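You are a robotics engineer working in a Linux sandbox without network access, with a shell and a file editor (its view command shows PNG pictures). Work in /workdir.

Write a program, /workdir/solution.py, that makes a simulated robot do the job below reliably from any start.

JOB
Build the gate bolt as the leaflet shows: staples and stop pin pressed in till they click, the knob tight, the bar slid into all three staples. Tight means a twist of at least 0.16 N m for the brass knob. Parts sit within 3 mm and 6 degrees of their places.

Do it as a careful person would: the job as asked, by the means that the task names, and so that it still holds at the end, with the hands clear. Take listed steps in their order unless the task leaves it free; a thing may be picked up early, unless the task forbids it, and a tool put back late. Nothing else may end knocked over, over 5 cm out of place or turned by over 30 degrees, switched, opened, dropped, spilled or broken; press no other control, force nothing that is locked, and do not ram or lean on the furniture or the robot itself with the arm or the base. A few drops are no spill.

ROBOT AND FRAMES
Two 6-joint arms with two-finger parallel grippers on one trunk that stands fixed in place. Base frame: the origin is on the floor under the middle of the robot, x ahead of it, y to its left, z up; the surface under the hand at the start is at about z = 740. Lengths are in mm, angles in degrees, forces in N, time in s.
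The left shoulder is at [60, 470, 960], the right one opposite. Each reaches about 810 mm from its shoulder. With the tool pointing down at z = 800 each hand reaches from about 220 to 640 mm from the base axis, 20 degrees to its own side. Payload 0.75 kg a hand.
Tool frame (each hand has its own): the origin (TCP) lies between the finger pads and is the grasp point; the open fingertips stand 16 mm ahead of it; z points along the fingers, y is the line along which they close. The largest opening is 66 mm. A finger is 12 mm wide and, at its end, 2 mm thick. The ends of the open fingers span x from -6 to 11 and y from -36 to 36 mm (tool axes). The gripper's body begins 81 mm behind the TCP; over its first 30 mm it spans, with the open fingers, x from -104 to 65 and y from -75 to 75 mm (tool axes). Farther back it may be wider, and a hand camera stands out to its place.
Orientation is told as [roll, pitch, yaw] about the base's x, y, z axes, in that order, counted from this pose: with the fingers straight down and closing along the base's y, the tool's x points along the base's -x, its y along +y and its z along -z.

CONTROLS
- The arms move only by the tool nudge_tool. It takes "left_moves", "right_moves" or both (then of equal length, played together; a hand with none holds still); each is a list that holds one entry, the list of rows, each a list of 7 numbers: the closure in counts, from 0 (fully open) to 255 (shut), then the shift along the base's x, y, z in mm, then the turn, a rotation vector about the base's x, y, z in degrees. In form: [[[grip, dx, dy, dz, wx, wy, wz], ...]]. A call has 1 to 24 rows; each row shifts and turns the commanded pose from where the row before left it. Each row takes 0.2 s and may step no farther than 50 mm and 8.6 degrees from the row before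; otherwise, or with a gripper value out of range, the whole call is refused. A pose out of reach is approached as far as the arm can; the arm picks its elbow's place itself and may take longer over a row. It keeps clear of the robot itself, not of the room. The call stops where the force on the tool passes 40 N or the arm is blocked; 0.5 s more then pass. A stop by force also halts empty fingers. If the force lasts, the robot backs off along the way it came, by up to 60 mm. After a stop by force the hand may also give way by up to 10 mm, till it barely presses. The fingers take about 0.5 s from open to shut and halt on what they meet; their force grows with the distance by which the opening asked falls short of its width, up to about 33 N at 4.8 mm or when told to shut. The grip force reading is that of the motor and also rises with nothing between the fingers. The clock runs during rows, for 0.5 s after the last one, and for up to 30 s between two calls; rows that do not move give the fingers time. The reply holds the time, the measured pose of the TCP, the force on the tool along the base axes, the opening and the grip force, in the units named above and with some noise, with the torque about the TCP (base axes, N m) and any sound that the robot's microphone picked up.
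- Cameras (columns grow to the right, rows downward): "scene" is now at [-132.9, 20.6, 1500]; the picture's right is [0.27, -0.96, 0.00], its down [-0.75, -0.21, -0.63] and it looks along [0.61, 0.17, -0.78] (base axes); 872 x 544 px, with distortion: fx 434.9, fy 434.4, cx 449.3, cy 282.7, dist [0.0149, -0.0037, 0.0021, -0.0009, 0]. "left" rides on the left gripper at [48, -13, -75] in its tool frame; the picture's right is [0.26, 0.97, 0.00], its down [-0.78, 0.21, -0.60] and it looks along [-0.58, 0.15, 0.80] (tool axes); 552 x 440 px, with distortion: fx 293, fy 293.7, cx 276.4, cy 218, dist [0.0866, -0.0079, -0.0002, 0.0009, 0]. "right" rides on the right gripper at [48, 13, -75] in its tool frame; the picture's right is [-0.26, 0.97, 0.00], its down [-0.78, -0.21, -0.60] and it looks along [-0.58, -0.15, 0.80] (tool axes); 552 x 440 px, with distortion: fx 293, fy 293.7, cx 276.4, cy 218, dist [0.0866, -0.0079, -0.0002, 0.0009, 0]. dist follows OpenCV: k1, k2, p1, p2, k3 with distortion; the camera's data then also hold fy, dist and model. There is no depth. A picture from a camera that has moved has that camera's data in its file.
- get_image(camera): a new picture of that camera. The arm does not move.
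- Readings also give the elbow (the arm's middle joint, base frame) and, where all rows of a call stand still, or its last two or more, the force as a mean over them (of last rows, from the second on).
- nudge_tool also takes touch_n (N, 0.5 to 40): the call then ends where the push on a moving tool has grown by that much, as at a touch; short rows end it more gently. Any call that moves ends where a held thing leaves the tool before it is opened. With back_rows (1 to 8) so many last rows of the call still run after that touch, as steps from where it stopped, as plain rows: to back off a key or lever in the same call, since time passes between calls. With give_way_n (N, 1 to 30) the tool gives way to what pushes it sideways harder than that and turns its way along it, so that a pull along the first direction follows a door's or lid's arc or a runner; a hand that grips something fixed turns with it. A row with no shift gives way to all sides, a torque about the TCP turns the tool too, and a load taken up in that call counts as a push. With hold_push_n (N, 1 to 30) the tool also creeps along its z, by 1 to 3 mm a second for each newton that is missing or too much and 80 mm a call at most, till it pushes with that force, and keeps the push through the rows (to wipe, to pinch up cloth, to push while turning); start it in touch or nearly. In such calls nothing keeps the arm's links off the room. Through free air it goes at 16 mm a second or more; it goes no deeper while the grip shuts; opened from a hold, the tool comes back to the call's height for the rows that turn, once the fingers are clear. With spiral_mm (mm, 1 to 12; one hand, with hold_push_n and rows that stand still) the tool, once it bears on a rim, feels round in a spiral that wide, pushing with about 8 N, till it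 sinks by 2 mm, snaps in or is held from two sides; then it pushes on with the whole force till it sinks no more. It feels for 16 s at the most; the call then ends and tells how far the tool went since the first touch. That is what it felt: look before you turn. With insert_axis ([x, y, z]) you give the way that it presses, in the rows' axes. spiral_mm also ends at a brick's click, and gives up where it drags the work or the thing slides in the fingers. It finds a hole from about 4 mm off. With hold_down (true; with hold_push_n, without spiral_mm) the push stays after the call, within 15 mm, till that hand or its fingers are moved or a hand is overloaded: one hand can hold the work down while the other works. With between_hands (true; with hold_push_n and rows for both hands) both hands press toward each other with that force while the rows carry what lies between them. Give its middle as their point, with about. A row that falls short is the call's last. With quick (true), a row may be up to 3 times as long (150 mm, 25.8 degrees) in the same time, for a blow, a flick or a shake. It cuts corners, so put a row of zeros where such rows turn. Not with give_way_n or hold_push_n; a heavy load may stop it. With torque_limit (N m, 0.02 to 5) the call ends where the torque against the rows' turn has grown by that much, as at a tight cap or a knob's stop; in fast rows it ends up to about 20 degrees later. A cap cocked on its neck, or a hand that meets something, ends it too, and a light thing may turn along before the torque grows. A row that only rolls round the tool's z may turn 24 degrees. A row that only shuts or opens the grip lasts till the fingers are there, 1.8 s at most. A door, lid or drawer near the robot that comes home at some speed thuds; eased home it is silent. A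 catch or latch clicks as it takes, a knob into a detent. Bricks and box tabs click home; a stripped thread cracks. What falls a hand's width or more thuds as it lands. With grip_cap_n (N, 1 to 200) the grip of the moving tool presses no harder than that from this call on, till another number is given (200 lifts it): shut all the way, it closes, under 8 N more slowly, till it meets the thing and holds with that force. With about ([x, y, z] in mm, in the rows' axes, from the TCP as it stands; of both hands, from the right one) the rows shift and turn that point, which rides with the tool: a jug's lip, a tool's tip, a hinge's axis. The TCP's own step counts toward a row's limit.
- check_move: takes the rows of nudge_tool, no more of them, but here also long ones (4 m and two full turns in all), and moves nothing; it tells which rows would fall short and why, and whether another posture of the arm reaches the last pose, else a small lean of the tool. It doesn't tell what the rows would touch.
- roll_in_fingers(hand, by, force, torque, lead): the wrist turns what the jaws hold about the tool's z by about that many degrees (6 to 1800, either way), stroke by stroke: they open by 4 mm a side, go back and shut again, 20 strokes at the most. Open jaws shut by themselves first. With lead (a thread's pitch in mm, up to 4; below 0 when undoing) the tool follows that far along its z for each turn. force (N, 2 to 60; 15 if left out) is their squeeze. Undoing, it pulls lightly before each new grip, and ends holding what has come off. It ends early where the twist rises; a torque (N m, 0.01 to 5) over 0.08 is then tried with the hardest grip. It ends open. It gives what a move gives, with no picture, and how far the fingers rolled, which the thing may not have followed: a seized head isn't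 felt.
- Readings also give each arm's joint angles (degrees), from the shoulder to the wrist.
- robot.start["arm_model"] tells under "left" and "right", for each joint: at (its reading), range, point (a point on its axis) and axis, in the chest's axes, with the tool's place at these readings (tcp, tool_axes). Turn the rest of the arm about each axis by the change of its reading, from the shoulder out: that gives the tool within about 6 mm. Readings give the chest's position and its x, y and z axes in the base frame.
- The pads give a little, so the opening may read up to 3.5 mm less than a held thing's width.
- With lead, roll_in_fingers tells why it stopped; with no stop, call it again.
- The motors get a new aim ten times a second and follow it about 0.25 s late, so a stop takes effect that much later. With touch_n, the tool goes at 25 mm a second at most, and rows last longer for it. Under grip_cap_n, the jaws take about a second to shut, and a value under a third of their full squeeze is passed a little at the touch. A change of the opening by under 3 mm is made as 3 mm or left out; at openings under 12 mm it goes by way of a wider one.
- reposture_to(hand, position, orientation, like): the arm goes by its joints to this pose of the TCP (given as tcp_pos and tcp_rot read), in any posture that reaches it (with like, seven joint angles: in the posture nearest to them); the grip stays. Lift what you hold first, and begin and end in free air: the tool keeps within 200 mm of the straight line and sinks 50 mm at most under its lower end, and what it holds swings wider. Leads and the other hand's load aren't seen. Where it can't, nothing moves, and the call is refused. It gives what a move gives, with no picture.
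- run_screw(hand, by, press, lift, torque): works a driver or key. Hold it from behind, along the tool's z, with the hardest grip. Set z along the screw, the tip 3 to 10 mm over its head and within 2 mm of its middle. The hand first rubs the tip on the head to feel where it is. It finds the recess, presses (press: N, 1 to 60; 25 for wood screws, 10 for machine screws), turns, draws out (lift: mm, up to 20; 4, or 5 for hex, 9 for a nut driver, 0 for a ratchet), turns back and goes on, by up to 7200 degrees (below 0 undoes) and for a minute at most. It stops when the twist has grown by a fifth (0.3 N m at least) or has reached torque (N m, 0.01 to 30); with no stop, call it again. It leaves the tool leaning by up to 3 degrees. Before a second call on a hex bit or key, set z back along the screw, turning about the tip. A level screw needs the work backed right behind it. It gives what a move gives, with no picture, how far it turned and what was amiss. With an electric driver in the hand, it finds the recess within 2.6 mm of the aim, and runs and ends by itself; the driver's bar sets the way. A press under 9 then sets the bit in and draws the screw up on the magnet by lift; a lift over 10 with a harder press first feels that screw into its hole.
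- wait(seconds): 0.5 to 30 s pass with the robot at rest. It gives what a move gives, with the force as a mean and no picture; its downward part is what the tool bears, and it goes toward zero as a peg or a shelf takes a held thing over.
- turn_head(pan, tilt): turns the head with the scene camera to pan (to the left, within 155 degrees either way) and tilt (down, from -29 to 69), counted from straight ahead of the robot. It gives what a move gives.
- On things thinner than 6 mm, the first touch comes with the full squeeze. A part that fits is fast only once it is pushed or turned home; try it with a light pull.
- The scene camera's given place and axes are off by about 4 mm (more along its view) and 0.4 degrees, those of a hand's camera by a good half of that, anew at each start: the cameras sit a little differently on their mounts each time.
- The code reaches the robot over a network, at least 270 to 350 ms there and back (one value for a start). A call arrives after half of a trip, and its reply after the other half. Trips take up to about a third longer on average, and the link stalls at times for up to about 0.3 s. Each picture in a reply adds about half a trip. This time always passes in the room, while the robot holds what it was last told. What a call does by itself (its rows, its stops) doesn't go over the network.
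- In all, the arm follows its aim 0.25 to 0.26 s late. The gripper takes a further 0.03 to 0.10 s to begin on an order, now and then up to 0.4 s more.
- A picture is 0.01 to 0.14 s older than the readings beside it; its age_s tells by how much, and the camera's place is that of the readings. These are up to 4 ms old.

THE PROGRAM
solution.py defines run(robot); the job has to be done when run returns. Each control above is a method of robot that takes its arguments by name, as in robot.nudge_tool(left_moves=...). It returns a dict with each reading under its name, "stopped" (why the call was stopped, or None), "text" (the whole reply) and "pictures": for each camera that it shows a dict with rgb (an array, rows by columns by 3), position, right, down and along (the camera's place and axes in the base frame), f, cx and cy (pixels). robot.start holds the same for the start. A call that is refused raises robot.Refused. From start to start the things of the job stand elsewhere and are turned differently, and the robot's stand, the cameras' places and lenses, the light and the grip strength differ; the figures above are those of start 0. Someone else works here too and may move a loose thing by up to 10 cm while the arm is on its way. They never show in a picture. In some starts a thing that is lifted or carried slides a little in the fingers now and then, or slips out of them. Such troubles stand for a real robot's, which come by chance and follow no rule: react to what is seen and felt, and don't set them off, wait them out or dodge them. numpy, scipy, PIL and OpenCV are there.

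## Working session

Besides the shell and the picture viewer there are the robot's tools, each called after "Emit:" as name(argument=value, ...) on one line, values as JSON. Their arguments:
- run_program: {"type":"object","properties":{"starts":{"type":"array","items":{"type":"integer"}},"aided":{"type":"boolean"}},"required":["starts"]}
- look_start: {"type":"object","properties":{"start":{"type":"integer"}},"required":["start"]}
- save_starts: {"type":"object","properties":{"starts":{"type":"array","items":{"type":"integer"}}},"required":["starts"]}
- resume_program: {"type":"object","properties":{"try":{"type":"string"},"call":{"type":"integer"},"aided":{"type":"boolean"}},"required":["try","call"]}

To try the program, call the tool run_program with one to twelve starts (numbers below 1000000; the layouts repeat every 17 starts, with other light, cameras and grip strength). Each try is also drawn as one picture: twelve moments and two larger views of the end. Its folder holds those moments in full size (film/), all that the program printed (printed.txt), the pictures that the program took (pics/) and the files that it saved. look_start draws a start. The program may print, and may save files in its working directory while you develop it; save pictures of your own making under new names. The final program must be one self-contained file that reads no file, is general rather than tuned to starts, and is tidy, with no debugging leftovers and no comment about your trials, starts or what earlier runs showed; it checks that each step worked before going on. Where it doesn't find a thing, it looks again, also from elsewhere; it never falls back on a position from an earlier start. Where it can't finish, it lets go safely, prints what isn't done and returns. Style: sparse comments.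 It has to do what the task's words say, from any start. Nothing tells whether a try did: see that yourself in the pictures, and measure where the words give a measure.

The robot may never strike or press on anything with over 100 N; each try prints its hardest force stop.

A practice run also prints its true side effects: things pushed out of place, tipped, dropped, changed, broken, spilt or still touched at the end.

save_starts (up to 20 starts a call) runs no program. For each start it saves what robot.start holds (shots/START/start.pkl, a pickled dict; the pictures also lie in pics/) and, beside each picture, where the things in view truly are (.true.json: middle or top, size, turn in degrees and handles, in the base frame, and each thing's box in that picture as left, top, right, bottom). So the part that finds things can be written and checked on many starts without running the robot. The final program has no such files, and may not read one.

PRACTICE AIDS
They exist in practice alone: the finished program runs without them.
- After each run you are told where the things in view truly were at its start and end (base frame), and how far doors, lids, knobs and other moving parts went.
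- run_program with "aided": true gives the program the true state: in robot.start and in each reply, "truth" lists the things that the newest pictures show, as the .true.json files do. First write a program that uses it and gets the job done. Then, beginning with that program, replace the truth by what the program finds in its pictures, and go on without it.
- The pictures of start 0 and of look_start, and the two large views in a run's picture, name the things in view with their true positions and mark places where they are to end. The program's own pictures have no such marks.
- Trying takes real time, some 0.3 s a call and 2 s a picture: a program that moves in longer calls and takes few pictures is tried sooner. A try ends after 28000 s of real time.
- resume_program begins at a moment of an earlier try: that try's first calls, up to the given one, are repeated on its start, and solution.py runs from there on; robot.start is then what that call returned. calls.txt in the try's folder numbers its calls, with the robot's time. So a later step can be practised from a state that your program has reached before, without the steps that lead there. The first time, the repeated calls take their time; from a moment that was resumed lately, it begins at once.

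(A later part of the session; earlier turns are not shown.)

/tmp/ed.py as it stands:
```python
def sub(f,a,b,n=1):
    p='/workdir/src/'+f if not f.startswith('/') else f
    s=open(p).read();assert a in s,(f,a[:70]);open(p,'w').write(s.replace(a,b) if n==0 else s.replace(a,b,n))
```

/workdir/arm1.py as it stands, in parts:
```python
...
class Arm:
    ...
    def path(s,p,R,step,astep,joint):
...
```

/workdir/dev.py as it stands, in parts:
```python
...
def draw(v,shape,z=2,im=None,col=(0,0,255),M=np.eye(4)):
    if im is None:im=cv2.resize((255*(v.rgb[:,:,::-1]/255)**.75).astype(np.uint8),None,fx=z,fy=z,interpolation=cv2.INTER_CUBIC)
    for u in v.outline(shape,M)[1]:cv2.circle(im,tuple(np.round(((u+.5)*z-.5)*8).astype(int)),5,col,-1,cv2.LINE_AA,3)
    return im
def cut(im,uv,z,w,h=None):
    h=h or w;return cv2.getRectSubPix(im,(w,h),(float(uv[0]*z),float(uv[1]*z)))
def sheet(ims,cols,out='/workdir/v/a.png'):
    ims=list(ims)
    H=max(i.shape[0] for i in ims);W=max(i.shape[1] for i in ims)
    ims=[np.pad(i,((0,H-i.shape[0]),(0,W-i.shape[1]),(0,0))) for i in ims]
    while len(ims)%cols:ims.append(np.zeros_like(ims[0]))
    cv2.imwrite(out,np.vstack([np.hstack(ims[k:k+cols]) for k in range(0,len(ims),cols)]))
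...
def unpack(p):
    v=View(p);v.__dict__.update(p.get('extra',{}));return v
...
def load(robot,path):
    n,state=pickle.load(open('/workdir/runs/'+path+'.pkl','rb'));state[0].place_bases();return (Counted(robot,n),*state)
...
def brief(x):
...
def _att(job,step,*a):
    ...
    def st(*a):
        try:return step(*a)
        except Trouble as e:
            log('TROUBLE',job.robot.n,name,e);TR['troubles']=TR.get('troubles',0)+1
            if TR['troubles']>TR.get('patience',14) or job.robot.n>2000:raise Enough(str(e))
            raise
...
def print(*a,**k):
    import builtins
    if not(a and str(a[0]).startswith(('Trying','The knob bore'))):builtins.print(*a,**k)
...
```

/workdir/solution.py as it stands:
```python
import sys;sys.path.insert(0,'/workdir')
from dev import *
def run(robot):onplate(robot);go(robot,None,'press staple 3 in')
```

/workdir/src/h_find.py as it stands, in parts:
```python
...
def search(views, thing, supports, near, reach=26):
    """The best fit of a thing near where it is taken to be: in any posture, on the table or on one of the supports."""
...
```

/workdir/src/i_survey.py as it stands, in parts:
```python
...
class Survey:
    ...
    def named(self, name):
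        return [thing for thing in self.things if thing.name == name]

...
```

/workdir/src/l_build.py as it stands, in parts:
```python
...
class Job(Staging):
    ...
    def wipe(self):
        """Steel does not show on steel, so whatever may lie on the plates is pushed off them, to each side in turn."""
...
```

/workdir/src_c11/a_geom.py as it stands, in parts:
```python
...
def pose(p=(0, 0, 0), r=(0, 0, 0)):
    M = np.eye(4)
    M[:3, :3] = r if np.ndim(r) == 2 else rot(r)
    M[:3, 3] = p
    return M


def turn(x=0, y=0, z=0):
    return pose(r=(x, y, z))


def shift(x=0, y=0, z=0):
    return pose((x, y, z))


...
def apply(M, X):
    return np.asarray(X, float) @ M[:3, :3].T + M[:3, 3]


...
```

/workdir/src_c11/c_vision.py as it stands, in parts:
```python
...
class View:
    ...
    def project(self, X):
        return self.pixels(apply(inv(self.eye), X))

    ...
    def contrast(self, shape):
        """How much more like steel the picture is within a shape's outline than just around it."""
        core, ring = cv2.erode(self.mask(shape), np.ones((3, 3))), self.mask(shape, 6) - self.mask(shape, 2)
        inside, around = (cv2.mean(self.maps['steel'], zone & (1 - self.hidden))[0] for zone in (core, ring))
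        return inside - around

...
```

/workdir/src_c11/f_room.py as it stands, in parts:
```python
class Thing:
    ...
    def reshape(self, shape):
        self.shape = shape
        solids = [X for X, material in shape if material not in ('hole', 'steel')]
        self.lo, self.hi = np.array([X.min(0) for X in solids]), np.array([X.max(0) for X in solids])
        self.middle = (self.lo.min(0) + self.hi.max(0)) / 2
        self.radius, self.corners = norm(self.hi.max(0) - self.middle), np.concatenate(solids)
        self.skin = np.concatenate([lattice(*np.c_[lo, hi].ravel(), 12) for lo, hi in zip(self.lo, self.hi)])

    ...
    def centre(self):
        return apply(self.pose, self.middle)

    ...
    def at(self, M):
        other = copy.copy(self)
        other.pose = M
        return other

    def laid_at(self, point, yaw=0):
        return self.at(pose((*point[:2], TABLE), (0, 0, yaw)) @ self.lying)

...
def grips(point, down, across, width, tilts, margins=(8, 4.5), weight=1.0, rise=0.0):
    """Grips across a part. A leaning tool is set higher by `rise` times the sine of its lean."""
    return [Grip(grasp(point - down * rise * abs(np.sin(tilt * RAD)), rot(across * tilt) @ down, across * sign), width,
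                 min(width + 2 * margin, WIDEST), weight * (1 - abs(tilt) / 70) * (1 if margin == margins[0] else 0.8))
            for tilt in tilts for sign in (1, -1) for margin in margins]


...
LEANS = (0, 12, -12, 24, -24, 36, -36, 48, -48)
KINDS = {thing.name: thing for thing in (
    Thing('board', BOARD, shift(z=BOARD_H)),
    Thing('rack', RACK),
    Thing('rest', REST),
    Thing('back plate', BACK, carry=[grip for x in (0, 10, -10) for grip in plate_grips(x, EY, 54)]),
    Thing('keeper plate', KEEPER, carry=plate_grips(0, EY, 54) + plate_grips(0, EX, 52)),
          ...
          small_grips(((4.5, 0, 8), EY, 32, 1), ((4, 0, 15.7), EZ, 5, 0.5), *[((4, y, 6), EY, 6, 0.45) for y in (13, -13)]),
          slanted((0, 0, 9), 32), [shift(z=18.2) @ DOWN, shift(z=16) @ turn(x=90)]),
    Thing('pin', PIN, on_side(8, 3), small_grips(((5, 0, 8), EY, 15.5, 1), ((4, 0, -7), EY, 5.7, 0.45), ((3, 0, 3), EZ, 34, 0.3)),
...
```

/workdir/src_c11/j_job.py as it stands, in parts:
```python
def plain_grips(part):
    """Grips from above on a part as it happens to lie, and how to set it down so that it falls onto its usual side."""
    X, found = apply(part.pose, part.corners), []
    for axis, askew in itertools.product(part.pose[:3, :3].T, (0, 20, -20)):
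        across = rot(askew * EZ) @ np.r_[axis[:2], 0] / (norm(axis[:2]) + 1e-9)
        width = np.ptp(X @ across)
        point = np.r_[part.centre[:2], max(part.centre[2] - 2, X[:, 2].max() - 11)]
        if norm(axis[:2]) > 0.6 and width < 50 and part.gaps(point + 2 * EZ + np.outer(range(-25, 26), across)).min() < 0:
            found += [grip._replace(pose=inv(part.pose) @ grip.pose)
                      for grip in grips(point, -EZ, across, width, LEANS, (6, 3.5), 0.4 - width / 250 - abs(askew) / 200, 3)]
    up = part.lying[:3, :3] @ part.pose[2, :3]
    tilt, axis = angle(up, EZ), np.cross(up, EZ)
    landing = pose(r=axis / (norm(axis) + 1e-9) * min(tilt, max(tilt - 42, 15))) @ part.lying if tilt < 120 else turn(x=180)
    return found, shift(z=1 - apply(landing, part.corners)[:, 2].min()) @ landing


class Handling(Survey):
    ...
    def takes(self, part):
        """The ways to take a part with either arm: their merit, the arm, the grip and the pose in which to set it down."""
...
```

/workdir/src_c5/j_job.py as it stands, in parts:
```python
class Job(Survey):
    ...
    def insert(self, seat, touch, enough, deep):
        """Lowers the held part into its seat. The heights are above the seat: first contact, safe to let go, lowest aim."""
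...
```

View /workdir/v/a.png

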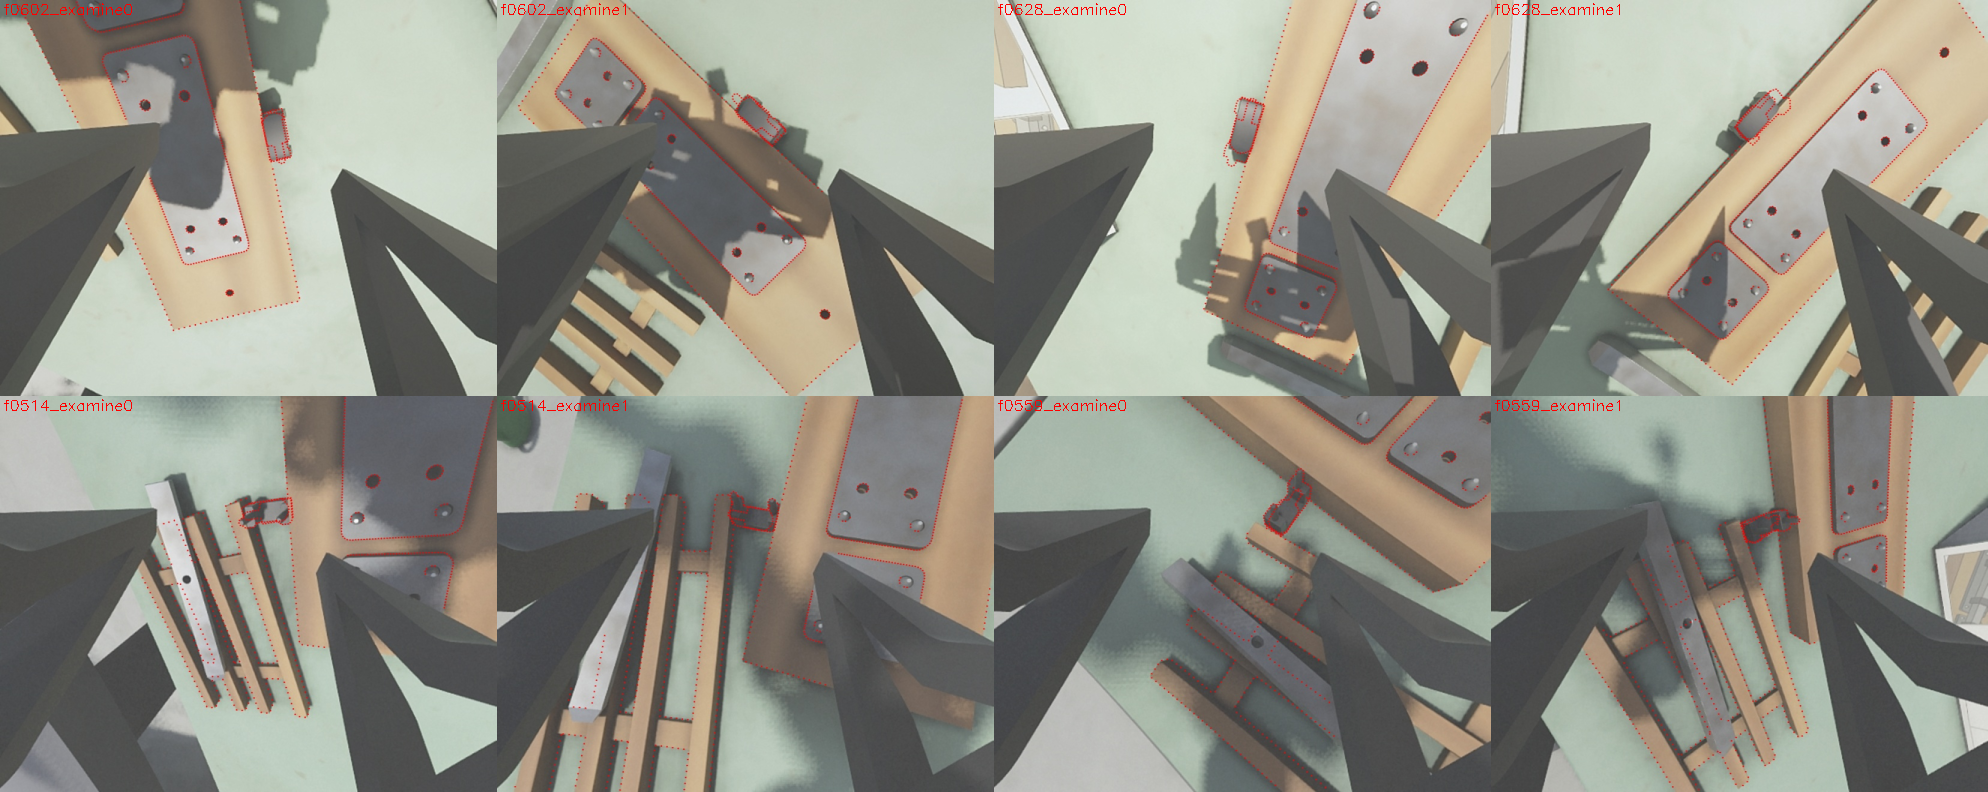

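```bash
cd /tmp && cat > /tmp/e12.py <<'E'
from ed import sub
sub('f_room.py',"[shift(z=18.2) @ DOWN, shift(z=16) @ turn(x=90)]),","[shift(z=18.2) @ DOWN, shift(z=16) @ turn(x=90), shift(z=16)]),",1)
sub('j_job.py',"""    for axis, askew in itertools.product(part.pose[:3, :3].T, (0, 20, -20)):
""","""    for axis, askew, aside in itertools.product(part.pose[:3, :3].T, (0, 20, -20), (0, 12, -12)):
""",1)
sub('j_job.py',"""        point = np.r_[part.centre[:2], max(part.centre[2] - 2, X[:, 2].max() - 11)]
""","""        point = np.r_[part.centre[:2], max(part.centre[2] - 2, X[:, 2].max() - 11)] + aside * np.cross(EZ, across)
""",1)
sub('j_job.py',"""            found += [grip._replace(pose=inv(part.pose) @ grip.pose)
                      for grip in grips(point, -EZ, across, width, LEANS, (6, 3.5), 0.4 - width / 250 - abs(askew) / 200, 3)]
""","""            weight = (0.4 - width / 250 - abs(askew) / 200) * (0.5 if aside else 1)
            found += [grip._replace(pose=inv(part.pose) @ grip.pose)
                      for grip in grips(point, -EZ, across, width, LEANS, (6, 3.5), weight, 3)]
""",1)
E
python3 /tmp/e12.py && cd /workdir && cat > /tmp/w3.py <<'E'
import sys;sys.path.insert(0,'/workdir')
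from dev import *
ims=[]
for s,fs in((120,(598,602,628,650)),(116,(514,559)),):
  job=pickle.load(open(f'runs/056_start{s}/ck_press_staple_{1 if s==120 else 2}_in.pkl','rb'))
  for n in fs:
    try:E=pickle.load(open(f'runs/056_start{s}/v{n:04d}_examine.pkl','rb'))
    except Exception:continue
    sup=[]
    for e in E:
        if e[1][0][1]=='wood':t=KINDS['board' if len(e[1])>15 else 'rest'].at(e[3]);t.reshape(e[1]);sup.append(t)
    e=[e for e in E if len(e[1])==5][0];vs=[unpack(p) for p in e[0]];c=apply(e[3],KINDS['staple'].middle);k=KINDS['staple']
    f=search(vs,k.laid_at(c),sup,sup);t=k.at(f.pose);ims+=[cut(draw(v,t.shape,2,M=t.pose),v.project(t.centre),2,260) for v in vs]
    job.things=[x for x in job.things if not(x.name=='staple' and 0) and x.name not in [u.name for u in sup]]+sup+[t];t0=time.time();tk=job.takes(t)
    print(s,n,round(f.score,2),f.count,round(np.mean([v.contrast(t.solid) for v in vs]),2),t.centre.round(),t.pose[:3,2].round(2),len(tk),[(round(x[0],1),brief(x[2])) for x in tk[:1]],round(time.time()-t0,1))
sheet(ims,6)
E
python3 /tmp/w3.py
```

```text
120 598 0.71 174 0.77 [582. 224. 757.] [-0.    0.05  1.  ] 1 [(np.float64(0.0), 'grip(z[ 0.03 -0.05 -1.  ],o40,w0.22)')] 0.7
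120 602 0.75 162 0.75 [583. 225. 759.] [-0.03  0.09  1.  ] 6 [(np.float64(1.8), 'grip(z[ 0.07 -0.06 -1.  ],o45,w0.27)')] 0.8
120 628 0.78 158 0.71 [584. 224. 755.] [-0.13  0.04  0.99] 2 [(np.float64(2.2), 'grip(z[ 0.13  0.03 -0.99],o44,w0.27)')] 0.9
120 650 0.81 152 0.7 [584. 223. 757.] [-0.17  0.07  0.98] 6 [(np.float64(5.9), 'grip(z[ 0.18  0.03 -0.98],o45,w0.27)')] 0.9
116 514 0.59 147 0.6 [439. 346. 757.] [-0.08  0.01 -1.  ] 16 [(16, 'grip(z[ 0.   -0.08  1.  ],o26,w0.17)')] 1.1
116 559 0.8 142 0.66 [441. 347. 757.] [ 0.01  0.   -1.  ] 16 [(16, 'grip(z[0.   0.01 1.  ],o26,w0.17)')] 1.3
```

View /workdir/v/a.png

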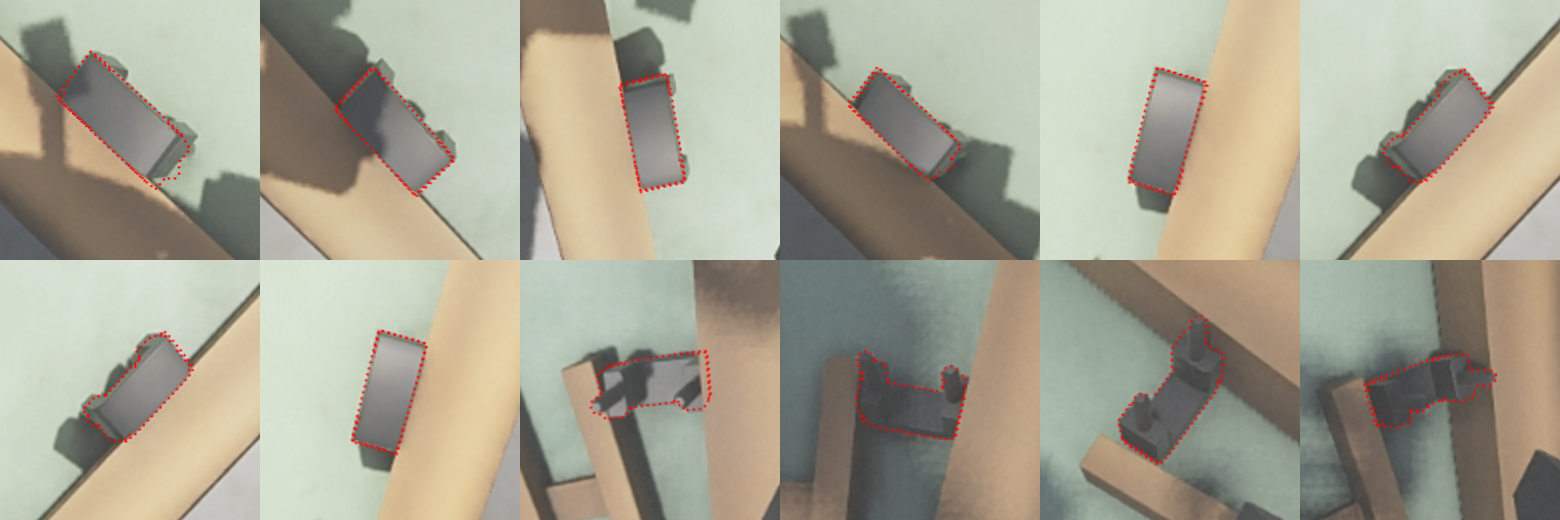

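```bash
cd /workdir && python3 /tmp/ev.py 2>&1 | cut -c1-220; python3 /tmp/lint.py
printf "import sys;sys.path.insert(0,'/workdir')\nfrom dev import *\ndef run(robot):onplate(robot);inject(robot,.5,3);TR['inject']['done']|={'lay_the_back_plate_on_its_pegs','lay_the_keeper_plate_on_its_pegs','press_staple_1_in','press_staple_2_in','press_staple_3_in'};go(robot)\n" > solution.py; sed -i 's/job.robot.n>2000/job.robot.n>3000/' dev.py
```

```text
staple as staple 186 score [0.58 0.6  0.64 0.78 0.92 0.92 0.94] contrast [0.47 0.48 0.49 0.68 0.82 0.83 0.85]
staple as pin 186 score [0.33 0.34 0.35 0.48 0.63 0.65 0.68] contrast [0.17 0.22 0.29 0.49 0.64 0.65 0.66]
pin as staple 63 score [0.21 0.22 0.22 0.32 0.43 0.44 0.44] contrast [0.22 0.22 0.24 0.44 0.56 0.57 0.59]
pin as pin 63 score [0.55 0.58 0.62 0.82 0.95 0.96 0.96] contrast [0.48 0.54 0.57 0.73 0.85 0.86 0.86]
None as staple 60 score [0.   0.02 0.14 0.23 0.54 0.62 0.81] contrast [-0.02 -0.02  0.01  0.12  0.26  0.6   0.65]
None as pin 60 score [0.   0.   0.13 0.2  0.39 0.42 0.48] contrast [-0.04 -0.02 -0.01  0.12  0.32  0.33  0.66]
052_start79/v0068_examine.pkl None staple 0 {'staple': [0.81, 195.0, 0.6, 0.0], 'pin': [0.39, 90.0, 0.31, 0.0]}
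053_start91/v0166_examine.pkl None staple 0 {'staple': [0.62, 61.0, 0.65, 0.0], 'pin': [0.42, 45.0, 0.66, 0.0]}
unused globals ['run']
unused methods []
unused attrs set()
2164 lines {120: 51, 130: 0, 140: 0, 150: 0}
```

Emit:
run_program(starts=[122,123,124,125,126,127,128,129,130,137], aided=true)

```text
start 122: the program ran to its end; ended at 4301 s after 1919 calls; force stops 0; side effects: none; picture: runs/057_start122/film.png
truly, at the start (base frame, mm): oak show board middle [587.0, 124.0, 758.0], turned -87.0 degrees; back plate middle [360.0, 586.0, 755.0], turned 135.0 degrees; keeper plate middle [626.0, 371.0, 742.0], turned -104.0 degrees; slide bar middle [358.0, 379.0, 760.0], turned -25.0 degrees; guide staple middle [445.0, 164.0, 747.0], turned -145.0 degrees; guide staple middle [305.0, -180.0, 747.0], turned -6.0 degrees; guide staple middle [409.0, 81.0, 747.0], turned -5.0 degrees; brass knob middle [304.0, 4.0, 753.0], turned -123.0 degrees; stop pin middle [403.0, -235.0, 748.0], turned -90.0 degrees; staple rack middle [370.0, -80.0, 752.0], turned -90.0 degrees; plate rest middle [373.0, 467.0, 747.0], turned -87.0 degrees
truly, at the end (base frame, mm): oak show board middle [599.0, 277.0, 758.0], turned -84.0 degrees; back plate middle [597.0, 288.0, 770.0], turned -84.0 degrees; keeper plate middle [610.0, 176.0, 770.0], turned 96.0 degrees; slide bar middle [601.0, 258.0, 779.0], turned -84.0 degrees; guide staple middle [603.0, 243.0, 774.0], turned 97.0 degrees; guide staple middle [610.0, 176.0, 774.0], turned 97.0 degrees; guide staple middle [593.0, 332.0, 774.0], turned 97.0 degrees; brass knob middle [599.0, 276.0, 797.0], turned 79.0 degrees; stop pin middle [585.0, 402.0, 771.0], turned 62.0 degrees;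 plate rest middle [373.0, 467.0, 747.0], turned -87.0 degrees
BUILT

start 123: the program ran to its end; ended at 2076 s after 784 calls; force stops 0; side effects: none; picture: runs/057_start123/film.png
truly, at the start (base frame, mm): oak show board middle [515.0, 62.0, 758.0], turned -95.0 degrees; back plate middle [339.0, 459.0, 756.0], turned -156.0 degrees; keeper plate middle [289.0, 118.0, 742.0], turned 73.0 degrees; slide bar middle [501.0, 345.0, 746.0], turned -80.0 degrees; guide staple middle [536.0, -141.0, 747.0], turned 136.0 degrees; guide staple middle [362.0, 112.0, 747.0], turned -90.0 degrees; guide staple middle [447.0, -230.0, 747.0], turned 41.0 degrees; brass knob middle [269.0, -255.0, 753.0], turned -89.0 degrees; stop pin middle [271.0, 17.0, 748.0], turned 2.0 degrees; staple rack middle [320.0, -180.0, 752.0], turned -90.0 degrees; plate rest middle [345.0, 370.0, 747.0], turned -90.0 degrees
truly, at the end (base frame, mm): oak show board middle [484.0, 153.0, 758.0], turned -92.0 degrees; back plate middle [485.0, 163.0, 770.0], turned 88.0 degrees; keeper plate middle [480.0, 51.0, 770.0], turned 88.0 degrees; slide bar middle [598.0, 367.0, 746.0], turned 0.0 degrees; guide staple middle [483.0, 118.0, 774.0], turned 88.0 degrees; guide staple middle [486.0, 208.0, 774.0], turned -91.0 degrees; guide staple middle [505.0, -5.0, 756.0], turned -81.0 degrees; brass knob middle [269.0, -255.0, 753.0], turned -89.0 degrees; stop pin middle [345.0, 151.0, 748.0], turned -31.0 degrees; plate rest middle [345.0, 370.0, 747.0], turned -90.0 degrees; staple rack middle [320.0, -180.0, 752.0], turned -90.0 degrees
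GAVE UP press staple 3 in it went wrong too often

start 124: the program ran to its end; ended at 4235 s after 1862 calls; force stops 0; side effects: none; picture: runs/057_start124/film.png
truly, at the start (base frame, mm): oak show board middle [561.0, 76.0, 758.0], turned -93.0 degrees; back plate middle [429.0, 516.0, 756.0], turned -12.0 degrees; keeper plate middle [331.0, 182.0, 742.0], turned -77.0 degrees; slide bar middle [439.0, 348.0, 756.0], turned 97.0 degrees; guide staple middle [328.0, 82.0, 747.0], turned 113.0 degrees; guide staple middle [445.0, 92.0, 747.0], turned 44.0 degrees; guide staple middle [552.0, -176.0, 747.0], turned -156.0 degrees; brass knob middle [304.0, -191.0, 753.0], turned -82.0 degrees; stop pin middle [435.0, -180.0, 748.0], turned 162.0 degrees; staple rack middle [370.0, -180.0, 752.0], turned -90.0 degrees; plate rest middle [432.0, 418.0, 747.0], turned -83.0 degrees
truly, at the end (base frame, mm): oak show board middle [507.0, 159.0, 758.0], turned -125.0 degrees; back plate middle [513.0, 167.0, 770.0], turned 55.0 degrees; keeper plate middle [449.0, 75.0, 770.0], turned 55.0 degrees; slide bar middle [496.0, 142.0, 779.0], turned -125.0 degrees; guide staple middle [538.0, 204.0, 774.0], turned 56.0 degrees; guide staple middle [487.0, 130.0, 774.0], turned -125.0 degrees; guide staple middle [449.0, 75.0, 774.0], turned -124.0 degrees; brass knob middle [506.0, 157.0, 797.0], turned 77.0 degrees; stop pin middle [578.0, 261.0, 771.0], turned 8.0 degrees; plate rest middle [433.0, 418.0, 747.0], turned -83.0 degrees; staple rack middle [370.0, -180.0, 752.0], turned -90.0 degrees
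BUILT

start 125: the program ran to its end; ended at 3070 s after 1311 calls; force stops 0; side effects: none; picture: runs/057_start125/film.png
truly, at the start (base frame, mm): oak show board middle [547.0, -26.0, 758.0], turned 81.0 degrees; back plate middle [443.0, 372.0, 756.0], turned -45.0 degrees; keeper plate middle [417.0, 17.0, 742.0], turned 99.0 degrees; slide bar middle [365.0, 220.0, 746.0], turned 155.0 degrees; guide staple middle [312.0, 82.0, 747.0], turned -98.0 degrees; guide staple middle [386.0, 115.0, 747.0], turned -127.0 degrees; guide staple middle [414.0, -51.0, 747.0], turned -103.0 degrees; brass knob middle [305.0, 46.0, 753.0], turned -88.0 degrees; stop pin middle [353.0, -128.0, 748.0], turned 142.0 degrees; staple rack middle [307.0, -128.0, 752.0], turned -90.0 degrees; plate rest middle [478.0, 377.0, 747.0], turned -65.0 degrees
truly, at the end (base frame, mm): oak show board middle [453.0, 145.0, 758.0], turned 17.0 degrees; back plate middle [444.0, 142.0, 770.0], turned -163.0 degrees; keeper plate middle [551.0, 175.0, 770.0], turned -163.0 degrees; slide bar middle [472.0, 151.0, 779.0], turned 17.0 degrees; guide staple middle [486.0, 156.0, 774.0], turned -163.0 degrees; guide staple middle [400.0, 130.0, 774.0], turned -163.0 degrees; guide staple middle [550.0, 175.0, 774.0], turned 16.0 degrees; brass knob middle [455.0, 146.0, 797.0], turned -173.0 degrees; stop pin middle [333.0, 110.0, 771.0], turned -107.0 degrees; plate rest middle [477.0, 377.0, 747.0], turned -65.0 degrees
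BUILT

start 126: the program ran to its end; ended at 7134 s after 2956 calls; force stops 0; side effects: bolt rest was pushed out of place; picture: runs/057_start126/film.png
truly, at the start (base frame, mm): oak show board middle [542.0, -3.0, 758.0], turned -87.0 degrees; back plate middle [515.0, 388.0, 751.0], turned 169.0 degrees; keeper plate middle [430.0, 550.0, 742.0], turned 31.0 degrees; slide bar middle [353.0, 125.0, 746.0], turned 97.0 degrees; guide staple middle [470.0, -386.0, 747.0], turned 83.0 degrees; guide staple middle [302.0, -293.0, 747.0], turned 7.0 degrees; guide staple middle [552.0, -262.0, 747.0], turned 4.0 degrees; brass knob middle [330.0, -43.0, 753.0], turned -73.0 degrees; stop pin middle [325.0, -161.0, 748.0], turned -38.0 degrees; staple rack middle [370.0, -180.0, 752.0], turned -90.0 degrees; plate rest middle [402.0, 354.0, 747.0], turned -99.0 degrees
truly, at the end (base frame, mm): oak show board middle [505.0, 180.0, 758.0], turned -108.0 degrees; back plate middle [508.0, 190.0, 770.0], turned -108.0 degrees; keeper plate middle [473.0, 83.0, 770.0], turned 72.0 degrees; slide bar middle [499.0, 161.0, 779.0], turned -108.0 degrees; guide staple middle [473.0, 83.0, 774.0], turned -108.0 degrees; guide staple middle [522.0, 233.0, 774.0], turned -108.0 degrees; guide staple middle [494.0, 147.0, 774.0], turned 71.0 degrees; brass knob middle [504.0, 178.0, 797.0], turned 59.0 degrees; stop pin middle [551.0, 296.0, 785.0], turned 59.0 degrees; plate rest middle [350.0, 366.0, 747.0], turned -110.0 degrees; staple rack middle [370.0, -180.0, 752.0], turned -90.0 degrees
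GAVE UP press the stop pin in it went wrong too often

start 127: the program ran to its end; ended at 4033 s after 1780 calls; force stops 0; side effects: none; picture: runs/057_start127/film.png
truly, at the start (base frame, mm): oak show board middle [529.0, 125.0, 758.0], turned 155.0 degrees; back plate middle [476.0, 468.0, 751.0], turned -167.0 degrees; keeper plate middle [467.0, 346.0, 752.0], turned 116.0 degrees; slide bar middle [299.0, 296.0, 746.0], turned -82.0 degrees; guide staple middle [310.0, 105.0, 747.0], turned -126.0 degrees; guide staple middle [533.0, -219.0, 747.0], turned 143.0 degrees; guide staple middle [523.0, -126.0, 747.0], turned 77.0 degrees; brass knob middle [321.0, -362.0, 753.0], turned -5.0 degrees; stop pin middle [504.0, -25.0, 748.0], turned 86.0 degrees; staple rack middle [370.0, -180.0, 752.0], turned -90.0 degrees; plate rest middle [380.0, 389.0, 747.0], turned -81.0 degrees
truly, at the end (base frame, mm): oak show board middle [448.0, 181.0, 758.0], turned -138.0 degrees; back plate middle [455.0, 187.0, 770.0], turned 42.0 degrees; keeper plate middle [372.0, 113.0, 770.0], turned -138.0 degrees; slide bar middle [432.0, 167.0, 779.0], turned -138.0 degrees; guide staple middle [489.0, 218.0, 774.0], turned -139.0 degrees; guide staple middle [372.0, 113.0, 774.0], turned -138.0 degrees; guide staple middle [422.0, 158.0, 774.0], turned 42.0 degrees; brass knob middle [446.0, 179.0, 797.0], turned 150.0 degrees; stop pin middle [541.0, 264.0, 771.0], turned 45.0 degrees; plate rest middle [380.0, 389.0, 747.0], turned -81.0 degrees; staple rack middle [370.0, -180.0, 752.0], turned -90.0 degrees
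BUILT

start 128: the program ran to its end; ended at 5284 s after 2337 calls; force stops 0; side effects: none; picture: runs/057_start128/film.png
truly, at the start (base frame, mm): oak show board middle [546.0, 180.0, 758.0], turned -101.0 degrees; back plate middle [515.0, 557.0, 756.0], turned 31.0 degrees; keeper plate middle [403.0, 259.0, 742.0], turned 103.0 degrees; slide bar middle [467.0, 371.0, 749.0], turned -4.0 degrees; guide staple middle [317.0, -200.0, 747.0], turned 2.0 degrees; guide staple middle [315.0, 146.0, 747.0], turned 152.0 degrees; guide staple middle [410.0, 146.0, 747.0], turned -149.0 degrees; brass knob middle [384.0, -266.0, 753.0], turned 119.0 degrees; stop pin middle [462.0, -213.0, 748.0], turned -77.0 degrees; staple rack middle [370.0, -80.0, 752.0], turned -90.0 degrees; plate rest middle [460.0, 500.0, 747.0], turned -93.0 degrees
truly, at the end (base frame, mm): oak show board middle [481.0, 206.0, 758.0], turned -81.0 degrees; back plate middle [480.0, 216.0, 770.0], turned -80.0 degrees; keeper plate middle [498.0, 105.0, 770.0], turned 100.0 degrees; slide bar middle [484.0, 188.0, 779.0], turned -81.0 degrees; guide staple middle [498.0, 106.0, 774.0], turned -81.0 degrees; guide staple middle [473.0, 261.0, 775.0], turned -81.0 degrees; guide staple middle [487.0, 172.0, 774.0], turned -81.0 degrees; brass knob middle [482.0, 205.0, 797.0], turned 83.0 degrees; stop pin middle [461.0, 330.0, 771.0], turned 88.0 degrees; plate rest middle [459.0, 500.0, 747.0], turned -93.0 degrees
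BUILT

start 129: the program ran to its end; ended at 3686 s after 1611 calls; force stops 0; side effects: none; picture: runs/057_start129/film.png
truly, at the start (base frame, mm): oak show board middle [525.0, 160.0, 758.0], turned -90.0 degrees; back plate middle [539.0, 494.0, 742.0], turned -62.0 degrees; keeper plate middle [308.0, 307.0, 742.0], turned -174.0 degrees; slide bar middle [330.0, 166.0, 746.0], turned -105.0 degrees; guide staple middle [643.0, 91.0, 747.0], turned 64.0 degrees; guide staple middle [496.0, -123.0, 747.0], turned 115.0 degrees; guide staple middle [412.0, 101.0, 747.0], turned 104.0 degrees; brass knob middle [526.0, -29.0, 753.0], turned -118.0 degrees; stop pin middle [347.0, -261.0, 748.0], turned -58.0 degrees; staple rack middle [370.0, -80.0, 752.0], turned -90.0 degrees; plate rest middle [395.0, 470.0, 747.0], turned -90.0 degrees
truly, at the end (base frame, mm): oak show board middle [497.0, 191.0, 758.0], turned -86.0 degrees; back plate middle [496.0, 200.0, 770.0], turned 94.0 degrees; keeper plate middle [504.0, 89.0, 770.0], turned -86.0 degrees; slide bar middle [498.0, 170.0, 779.0], turned -86.0 degrees; guide staple middle [499.0, 156.0, 774.0], turned -86.0 degrees; guide staple middle [504.0, 89.0, 774.0], turned -86.0 degrees; guide staple middle [493.0, 246.0, 774.0], turned 93.0 degrees; brass knob middle [497.0, 188.0, 797.0], turned 35.0 degrees; stop pin middle [488.0, 316.0, 771.0], turned 128.0 degrees; plate rest middle [395.0, 470.0, 747.0], turned -90.0 degrees
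BUILT

start 130: the program ran to its end; ended at 3379 s after 1510 calls; force stops 0; side effects: none; picture: runs/057_start130/film.png
truly, at the start (base frame, mm): oak show board middle [499.0, 173.0, 758.0], turned -175.0 degrees; back plate middle [313.0, 386.0, 756.0], turned 90.0 degrees; keeper plate middle [575.0, 420.0, 742.0], turned 122.0 degrees; slide bar middle [544.0, 294.0, 746.0], turned -12.0 degrees; guide staple middle [296.0, -182.0, 747.0], turned -157.0 degrees; guide staple middle [316.0, 46.0, 747.0], turned 113.0 degrees; guide staple middle [551.0, 35.0, 747.0], turned 47.0 degrees; brass knob middle [428.0, -216.0, 753.0], turned -139.0 degrees; stop pin middle [302.0, -93.0, 748.0], turned -118.0 degrees; staple rack middle [370.0, -180.0, 752.0], turned -90.0 degrees; plate rest middle [370.0, 390.0, 747.0], turned -92.0 degrees
truly, at the end (base frame, mm): oak show board middle [429.0, 166.0, 758.0], turned -134.0 degrees; back plate middle [436.0, 173.0, 770.0], turned -134.0 degrees; keeper plate middle [358.0, 93.0, 770.0], turned 46.0 degrees; slide bar middle [415.0, 152.0, 779.0], turned -134.0 degrees; guide staple middle [357.0, 93.0, 774.0], turned -134.0 degrees; guide staple middle [467.0, 206.0, 774.0], turned 46.0 degrees; guide staple middle [404.0, 141.0, 774.0], turned 47.0 degrees; brass knob middle [427.0, 165.0, 797.0], turned 28.0 degrees; stop pin middle [516.0, 256.0, 771.0], turned 45.0 degrees; plate rest middle [370.0, 390.0, 747.0], turned -92.0 degrees; staple rack middle [370.0, -180.0, 752.0], turned -90.0 degrees
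BUILT

start 137: the program ran to its end; ended at 6711 s after 2971 calls; force stops 0; side effects: none; picture: runs/057_start137/film.png
truly, at the start (base frame, mm): oak show board middle [617.0, 75.0, 758.0], turned 93.0 degrees; back plate middle [386.0, 53.0, 742.0], turned -88.0 degrees; keeper plate middle [338.0, 427.0, 752.0], turned 43.0 degrees; slide bar middle [601.0, 393.0, 746.0], turned 49.0 degrees; guide staple middle [393.0, -456.0, 747.0], turned -49.0 degrees; guide staple middle [475.0, -156.0, 747.0], turned 56.0 degrees; guide staple middle [481.0, -55.0, 747.0], turned 140.0 degrees; brass knob middle [312.0, -34.0, 753.0], turned -157.0 degrees; stop pin middle [321.0, -304.0, 748.0], turned 81.0 degrees; plate rest middle [398.0, 363.0, 747.0], turned -110.0 degrees; staple rack middle [370.0, -230.0, 752.0], turned -90.0 degrees
truly, at the end (base frame, mm): oak show board middle [568.0, 311.0, 758.0], turned 55.0 degrees; back plate middle [562.0, 302.0, 770.0], turned 55.0 degrees; keeper plate middle [627.0, 394.0, 770.0], turned 55.0 degrees; slide bar middle [594.0, 482.0, 746.0], turned -23.0 degrees; guide staple middle [627.0, 394.0, 776.0], turned -125.0 degrees; guide staple middle [588.0, 339.0, 774.0], turned 54.0 degrees; guide staple middle [536.0, 266.0, 774.0], turned -125.0 degrees; brass knob middle [312.0, -34.0, 753.0], turned -157.0 degrees; stop pin middle [321.0, -304.0, 748.0], turned 81.0 degrees; plate rest middle [398.0, 364.0, 747.0], turned -110.0 degrees; staple rack middle [370.0, -230.0, 752.0], turned -90.0 degrees
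GAVE UP press staple 3 in it went wrong too often
```

```bash
cd /workdir; cat > I <<'E'
#!/bin/bash
for d in "$@"; do echo == $d; grep -E 'INJECT|WIPED|TROUBLE|> drag|pop|seek => !!' runs/$d/log.txt | grep -v 'injected drop' | grep -v 'recover =>' | sed "s/('board', \[-\?[0-2].0, -\?[0-2].0[^)]*),* *//; s/('staple', \[[-0-9., ]*, 6.0\], 0),* *//g; s/the \(left\|right\) arm was stopped: stopped in row [0-9]* ([a-z ]*): //; s/; the commanded.*//; s/^ *//; s/\.0\b//g; s/'staple', //g; s/truth//; s/cpu.*//; s/=> !! the//" | cut -c1-130; done
E
chmod +x I; ./I 057_start123 057_start126 057_start137 057_start128 057_start122
```

```text
== 057_start123
TROUBLE 106 bring_the_board_within_reach the held thing left the tool
INJECT staple at [-38.  -8.  40.] 277  [('board', [5, 4, -10], 0), ([-102, 105, -12], 90)]
INJECT staple at [ 10. -24.  33.] 441  [('board', [7, 4, -10], 0), ([46, -31, 10], 90), ]
TROUBLE 509 press_staple_2_in the held thing left the tool
INJECT staple at [121. -11.  50.] 631  [('board', [5, 4, -10], 0), ([163, 28, -12], 90)]
TROUBLE 708 press_staple_3_in there is no room for the staple
TROUBLE 716 press_staple_3_in there is no room for the staple
TROUBLE 725 press_staple_3_in there is no room for the staple
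TROUBLE 734 press_staple_3_in there is no room for the staple
TROUBLE 743 press_staple_3_in there is no room for the staple
TROUBLE 752 press_staple_3_in there is no room for the staple
TROUBLE 761 press_staple_3_in there is no room for the staple
TROUBLE 770 press_staple_3_in there is no room for the staple
TROUBLE 779 press_staple_3_in there is no room for the staple
== 057_start126
INJECT staple at [-95.   0.  17.] 251  [([-74, -1, 12], 90)]
256-350 seek  staple is nowhere to be seen  
WIPED 542  [('board', [4, -51, -10], 0), ([-66, -74, 12], 85)]
553-653 seek  staple is nowhere to be seen  
WIPED 817  [('board', [2, 45, -10], 0), ([-67, 66, 12], 90)]
828-916 seek  staple is nowhere to be seen  
WIPED 1096  [([-80, -99, -21], 90)]
INJECT staple at [ 48. -22.  22.] 1252  [([59, -29, 10], 87)]
TROUBLE 1318 press_staple_2_in the staple has slid in the fingers
INJECT staple at [108.   6.  31.] 1452  [([183, 3, -21], 90), ]
INJECT 1569 bar at [-163.   -6.   48.]  [([-164, -7, 2], 15)]
INJECT 1914 pin at [-125.    7.   77.]  [([-125, 7, 17], 0)]
1918-2013 seek  pin is nowhere to be seen  
WIPED 2038  []
2041-2118 seek  pin is nowhere to be seen  
WIPED 2139  []
2142-2223 seek  pin is nowhere to be seen  
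WIPED 2246  []
2249-2355 seek  pin is nowhere to be seen  
WIPED 2377  [([102, -2, 5], 0), ]
2403-2507 seek  pin is nowhere to be seen  
TROUBLE 2507 press_the_stop_pin_in the pin is nowhere to be seen
2511-2625 seek  pin is nowhere to be seen  
WIPED 2646  []
2649-2749 seek  pin is nowhere to be seen  
WIPED 2775  [([102, -1, 5], 0), ]
2778-2890 seek  pin is nowhere to be seen  
WIPED 2912  [([102, -0, 5], 0), ]
TROUBLE 2951 press_the_stop_pin_in the pin has moved
== 057_start137
TROUBLE 291 press_staple_1_in the held thing left the tool
INJECT staple at [-41.  -5.  43.] 334  [([-16, 78, -16], 107)]
INJECT staple at [39. -1. 41.] 482  [([81, 94, -21], 90), ]
TROUBLE 549 press_staple_2_in the held thing left the tool
INJECT staple at [104.  -2.  28.] 672  [([101, -1, 8], 0), ]
676-801 seek  staple is nowhere to be seen  
WIPED 936  [('board', [-2, -41, -10], 0), ([97, -68, 8], 0), ]
947-1035 seek  staple is nowhere to be seen  
WIPED 1190  [('board', [7, 51, -10], 0), ]
1202-1321 seek  staple is nowhere to be seen  
WIPED 1461  [('board', [-2, -42, -9], 0), ([97, -70, 7], 0), ([32, -52, 7], 0), ]
1472-1576 seek  staple is nowhere to be seen  
*** 1693 ['heard: pop'] None
WIPED 1721  [('board', [-2, 47, -10], 0), ]
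1734-1848 seek  staple is nowhere to be seen  
WIPED 1996  [('board', [-1, -41, -10], 0), ([97, -69, 7], 0), ]
2008-2130 seek  staple is nowhere to be seen  
*** 2244 ['heard: pop'] None
WIPED 2271  [('board', [3, 50, -10], 0), ]
2282-2401 seek  staple is nowhere to be seen  
WIPED 2546  [('board', [-1, -39, -10], 0), ]
2558-2719 seek  staple is nowhere to be seen  
*** 2851 ['heard: pop'] None
WIPED 2873  [('board', [8, 14, -10], 0), ([110, 22, 8], 0), ]
TROUBLE 2965 press_staple_3_in the staple has moved
== 057_start128
TROUBLE 92 bring_the_board_within_reach the bar has moved
TROUBLE 251 press_staple_1_in the held thing left the tool
INJECT staple at [-45.  -7.  37.] 326  [([-71, 4, 12], 90), ([75, -103, -21], 90)]
330-420 seek  staple is nowhere to be seen  
WIPED 593  [('board', [9, -37, -10], 0), ([-72, -54, 14], 111), ([75, -102, -21], 90)]
631-722 seek  staple is nowhere to be seen  
TROUBLE 722 press_staple_1_in the staple is nowhere to be seen
726-800 seek  staple is nowhere to be seen  
WIPED 967  [('board', [1, 3, -10], 0), ([-97, 43, 7], 90), ([49, -77, -21], 90)]
INJECT staple at [ 28. -23.  37.] 1114  [([-8, -76, -11], 131)]
INJECT staple at [120.   8.  38.] 1263  [([108, 9, 12], 90), ]
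1268-1344 seek  staple is nowhere to be seen  
WIPED 1486  [([134, -98, -21], 90), ]
TROUBLE 1549 press_staple_3_in the held thing left the tool
TROUBLE 1584 press_staple_3_in the held thing left the tool
TROUBLE 1648 press_staple_3_in the held thing left the tool
INJECT 1773 bar at [-207.   17.   59.]  [([-205, 5, 3], 88)]
TROUBLE 1812 start_the_bar the held thing left the tool
*** 1939 ['heard: pop'] None
INJECT 2053 knob at [ 18. -30.  64.]  [([97, -98, -16], 71)]
== 057_start122
TROUBLE 13 find_the_board the left camera does not see the board as expected
INJECT staple at [-49. -25.  25.] 265  [('board', [-3, 4, -10], 0), ([135, -84, -21], 90), ([-26, -30, 11], 99)]
TROUBLE 348 press_staple_2_in something is in the way of the fingers
TROUBLE 370 press_staple_2_in something is in the way of the fingers
INJECT staple at [ 10. -12.  23.] 440  [('board', [-3, 3, -10], 0), ([29, -10, 12], 90), ]
445-558 seek  staple is nowhere to be seen  
WIPED 726  [('board', [-3, 3, -10], 0), ([45, -65, -12], 180), ]
INJECT staple at [117. -11.  57.] 873  [('board', [-2, 3, -10], 0), ([93, -5, 14], 90), ]
878-985 seek  staple is nowhere to be seen  
WIPED 1122  [('board', [-5, 47, -10], 0), ([82, 67, 12], 90), ]
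1133-1231 seek  staple is nowhere to be seen  
WIPED 1383  [('board', [-2, 4, -10], 0), ([123, -73, -12], 90), ]
INJECT 1500 bar at [-153.  -39.   54.]  [([-158, -35, 4], 16)]
TROUBLE 1614 slide_the_bar_in the bar is out of reach
TROUBLE 1623 slide_the_bar_in the bar is out of reach
```

```bash
cd /workdir && W=190 ./L 057_start123 'send|travel|settle|creep|open_to|fit\[|let_go' | sed -n '/INJECT.*631/,/TROUBLE 716/p' | cut -c1-175 | tail -n +4 | head -36; cat > /tmp/w4.py <<'E'
import sys;sys.path.insert(0,'/workdir')
from dev import *
job=pickle.load(open('runs/057_start123/ck_end.pkl','rb'));p=job.named('staple')[0];print(p.centre,p.pose[:3,:3].round(2),job.builder.hand)
for t in job.takes(p)[:6]:print(round(t[0],1),t[1].hand,brief(t[2]),t[3][:3,:4].round(1).tolist(),(t[3]@t[2].pose)[:3,2].round(2))
E
python3 /tmp/w4.py
```

```text
  633-636 review 
  636 > seek staple[468 37 747]
    639-645 examine staple[468 37 747] cpu5.5
    648-652 examine staple[662 380 747] cpu2.7
    652-659 examine staple[502 7 747] => staple[504 0 757] cpu10.3
  636-659 seek cpu20.0
631-659 recover cpu20.9
659 > fetch staple[504 0 757] (@[102. 0. 5.],@[102. 0. 5.]) (@[102. 0. 5.],@[102. 0. 5.])
  659-669 examine staple[504 0 757] => staple[504 1 756] cpu7.5
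  669 > move staple[504 1 756] (grip(z[ 0.77 0. -0.64],o48,w1.00),grip(z[ 0.77 0. -0.64],o41,w0.80))
    669-669 plan_move staple[504 1 756] (grip(z[ 0.77 0. -0.64],o48,w1.00),grip(z[ 0.77 0. -0.64],o41,w0.80)) () cpu2.6
    669-669 plan_move staple[504 1 756] () cpu9.5
  669-669 move => False cpu12.7
  669 > make_room staple[504 1 756]
    669-675 examine pin[269 19 748] => pin[269 20 748] cpu3.6
    675 > move pin[269 20 748] (grip(z[ 0.77 0. -0.64],o32,w1.00),grip(z[ 0.77 0. -0.64],o24,w0.80)) (midway[360 0 750])
      675-675 plan_move pin[269 20 748] (grip(z[ 0.77 0. -0.64],o32,w1.00),grip(z[ 0.77 0. -0.64],o24,w0.80)) (midway[360 0 750]) => (left,grip(z[1. 0. 0.],o32,w1.00),@[-3. 0.
      675 > pick left pin[269 20 748] grip(z[1. 0. 0.],o32,w1.00) @[-3. 0. 8.]
        678-678 confirm View pin[269 20 748] 
      675-692 pick 
      692 > put_down left @[339. 154. 740.]
      692-701 put_down 
    675-701 move => True cpu6.1
  669-701 make_room cpu11.8
  701-708 examine staple[504 1 756] => staple[504 1 759] cpu7.4
  708 > move staple[504 1 759] (grip(z[ 0.77 0. -0.64],o48,w1.00),grip(z[ 0.77 0. -0.64],o41,w0.80))
    708-708 plan_move staple[504 1 759] (grip(z[ 0.77 0. -0.64],o48,w1.00),grip(z[ 0.77 0. -0.64],o41,w0.80)) () cpu2.1
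    708-708 plan_move staple[504 1 759] () cpu9.0
  708-708 move => False cpu11.7
  708 > make_room staple[504 1 759]
  708-708 make_room => !! there is no room for the staple 
659-708 fetch => !! there is no room for the staple cpu51.4
TROUBLE 708 press_staple_3_in there is no room for the staple
708 > recover
  710-712 review 
  712 > seek
[502.7    0.83 756.24] [[ 0.16  0.03 -0.99]
 [-0.99 -0.   -0.16]
 [-0.01  1.    0.03]] left
16 right grip(z[-0.37 -0.91 -0.17],o48,w0.05) [[0.0, -0.0, 1.0, -1.2], [0.7, 0.7, -0.0, -5.1], [-0.7, 0.7, 0.0, 17.5]] [-0.16 -0.89 -0.42]
13.9 right grip(z[-0.37 -0.91 -0.17],o48,w0.05) [[0.0, -0.0, 1.0, -1.2], [0.7, 0.7, -0.0, -5.1], [-0.7, 0.7, 0.0, 17.5]] [-0.16 -0.89 -0.42]
16 right grip(z[-0.37 -0.91 -0.17],o43,w0.04) [[0.0, -0.0, 1.0, -1.2], [0.7, 0.7, -0.0, -5.1], [-0.7, 0.7, 0.0, 17.5]] [-0.16 -0.89 -0.42]
16 right grip(z[-0.54 -0.81 -0.22],o48,w0.04) [[0.0, -0.0, 1.0, -1.2], [0.7, 0.7, -0.0, -5.1], [-0.7, 0.7, 0.0, 17.5]] [-0.23 -0.95 -0.23]
16 right grip(z[-0.54 -0.81 -0.22],o48,w0.04) [[0.0, -0.0, 1.0, -1.2], [0.7, 0.7, -0.0, -5.1], [-0.7, 0.7, 0.0, 17.5]] [-0.23 -0.95 -0.23]
13.9 right grip(z[-0.37 -0.91 -0.17],o43,w0.04) [[0.0, -0.0, 1.0, -1.2], [0.7, 0.7, -0.0, -5.1], [-0.7, 0.7, 0.0, 17.5]] [-0.16 -0.89 -0.42]
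```

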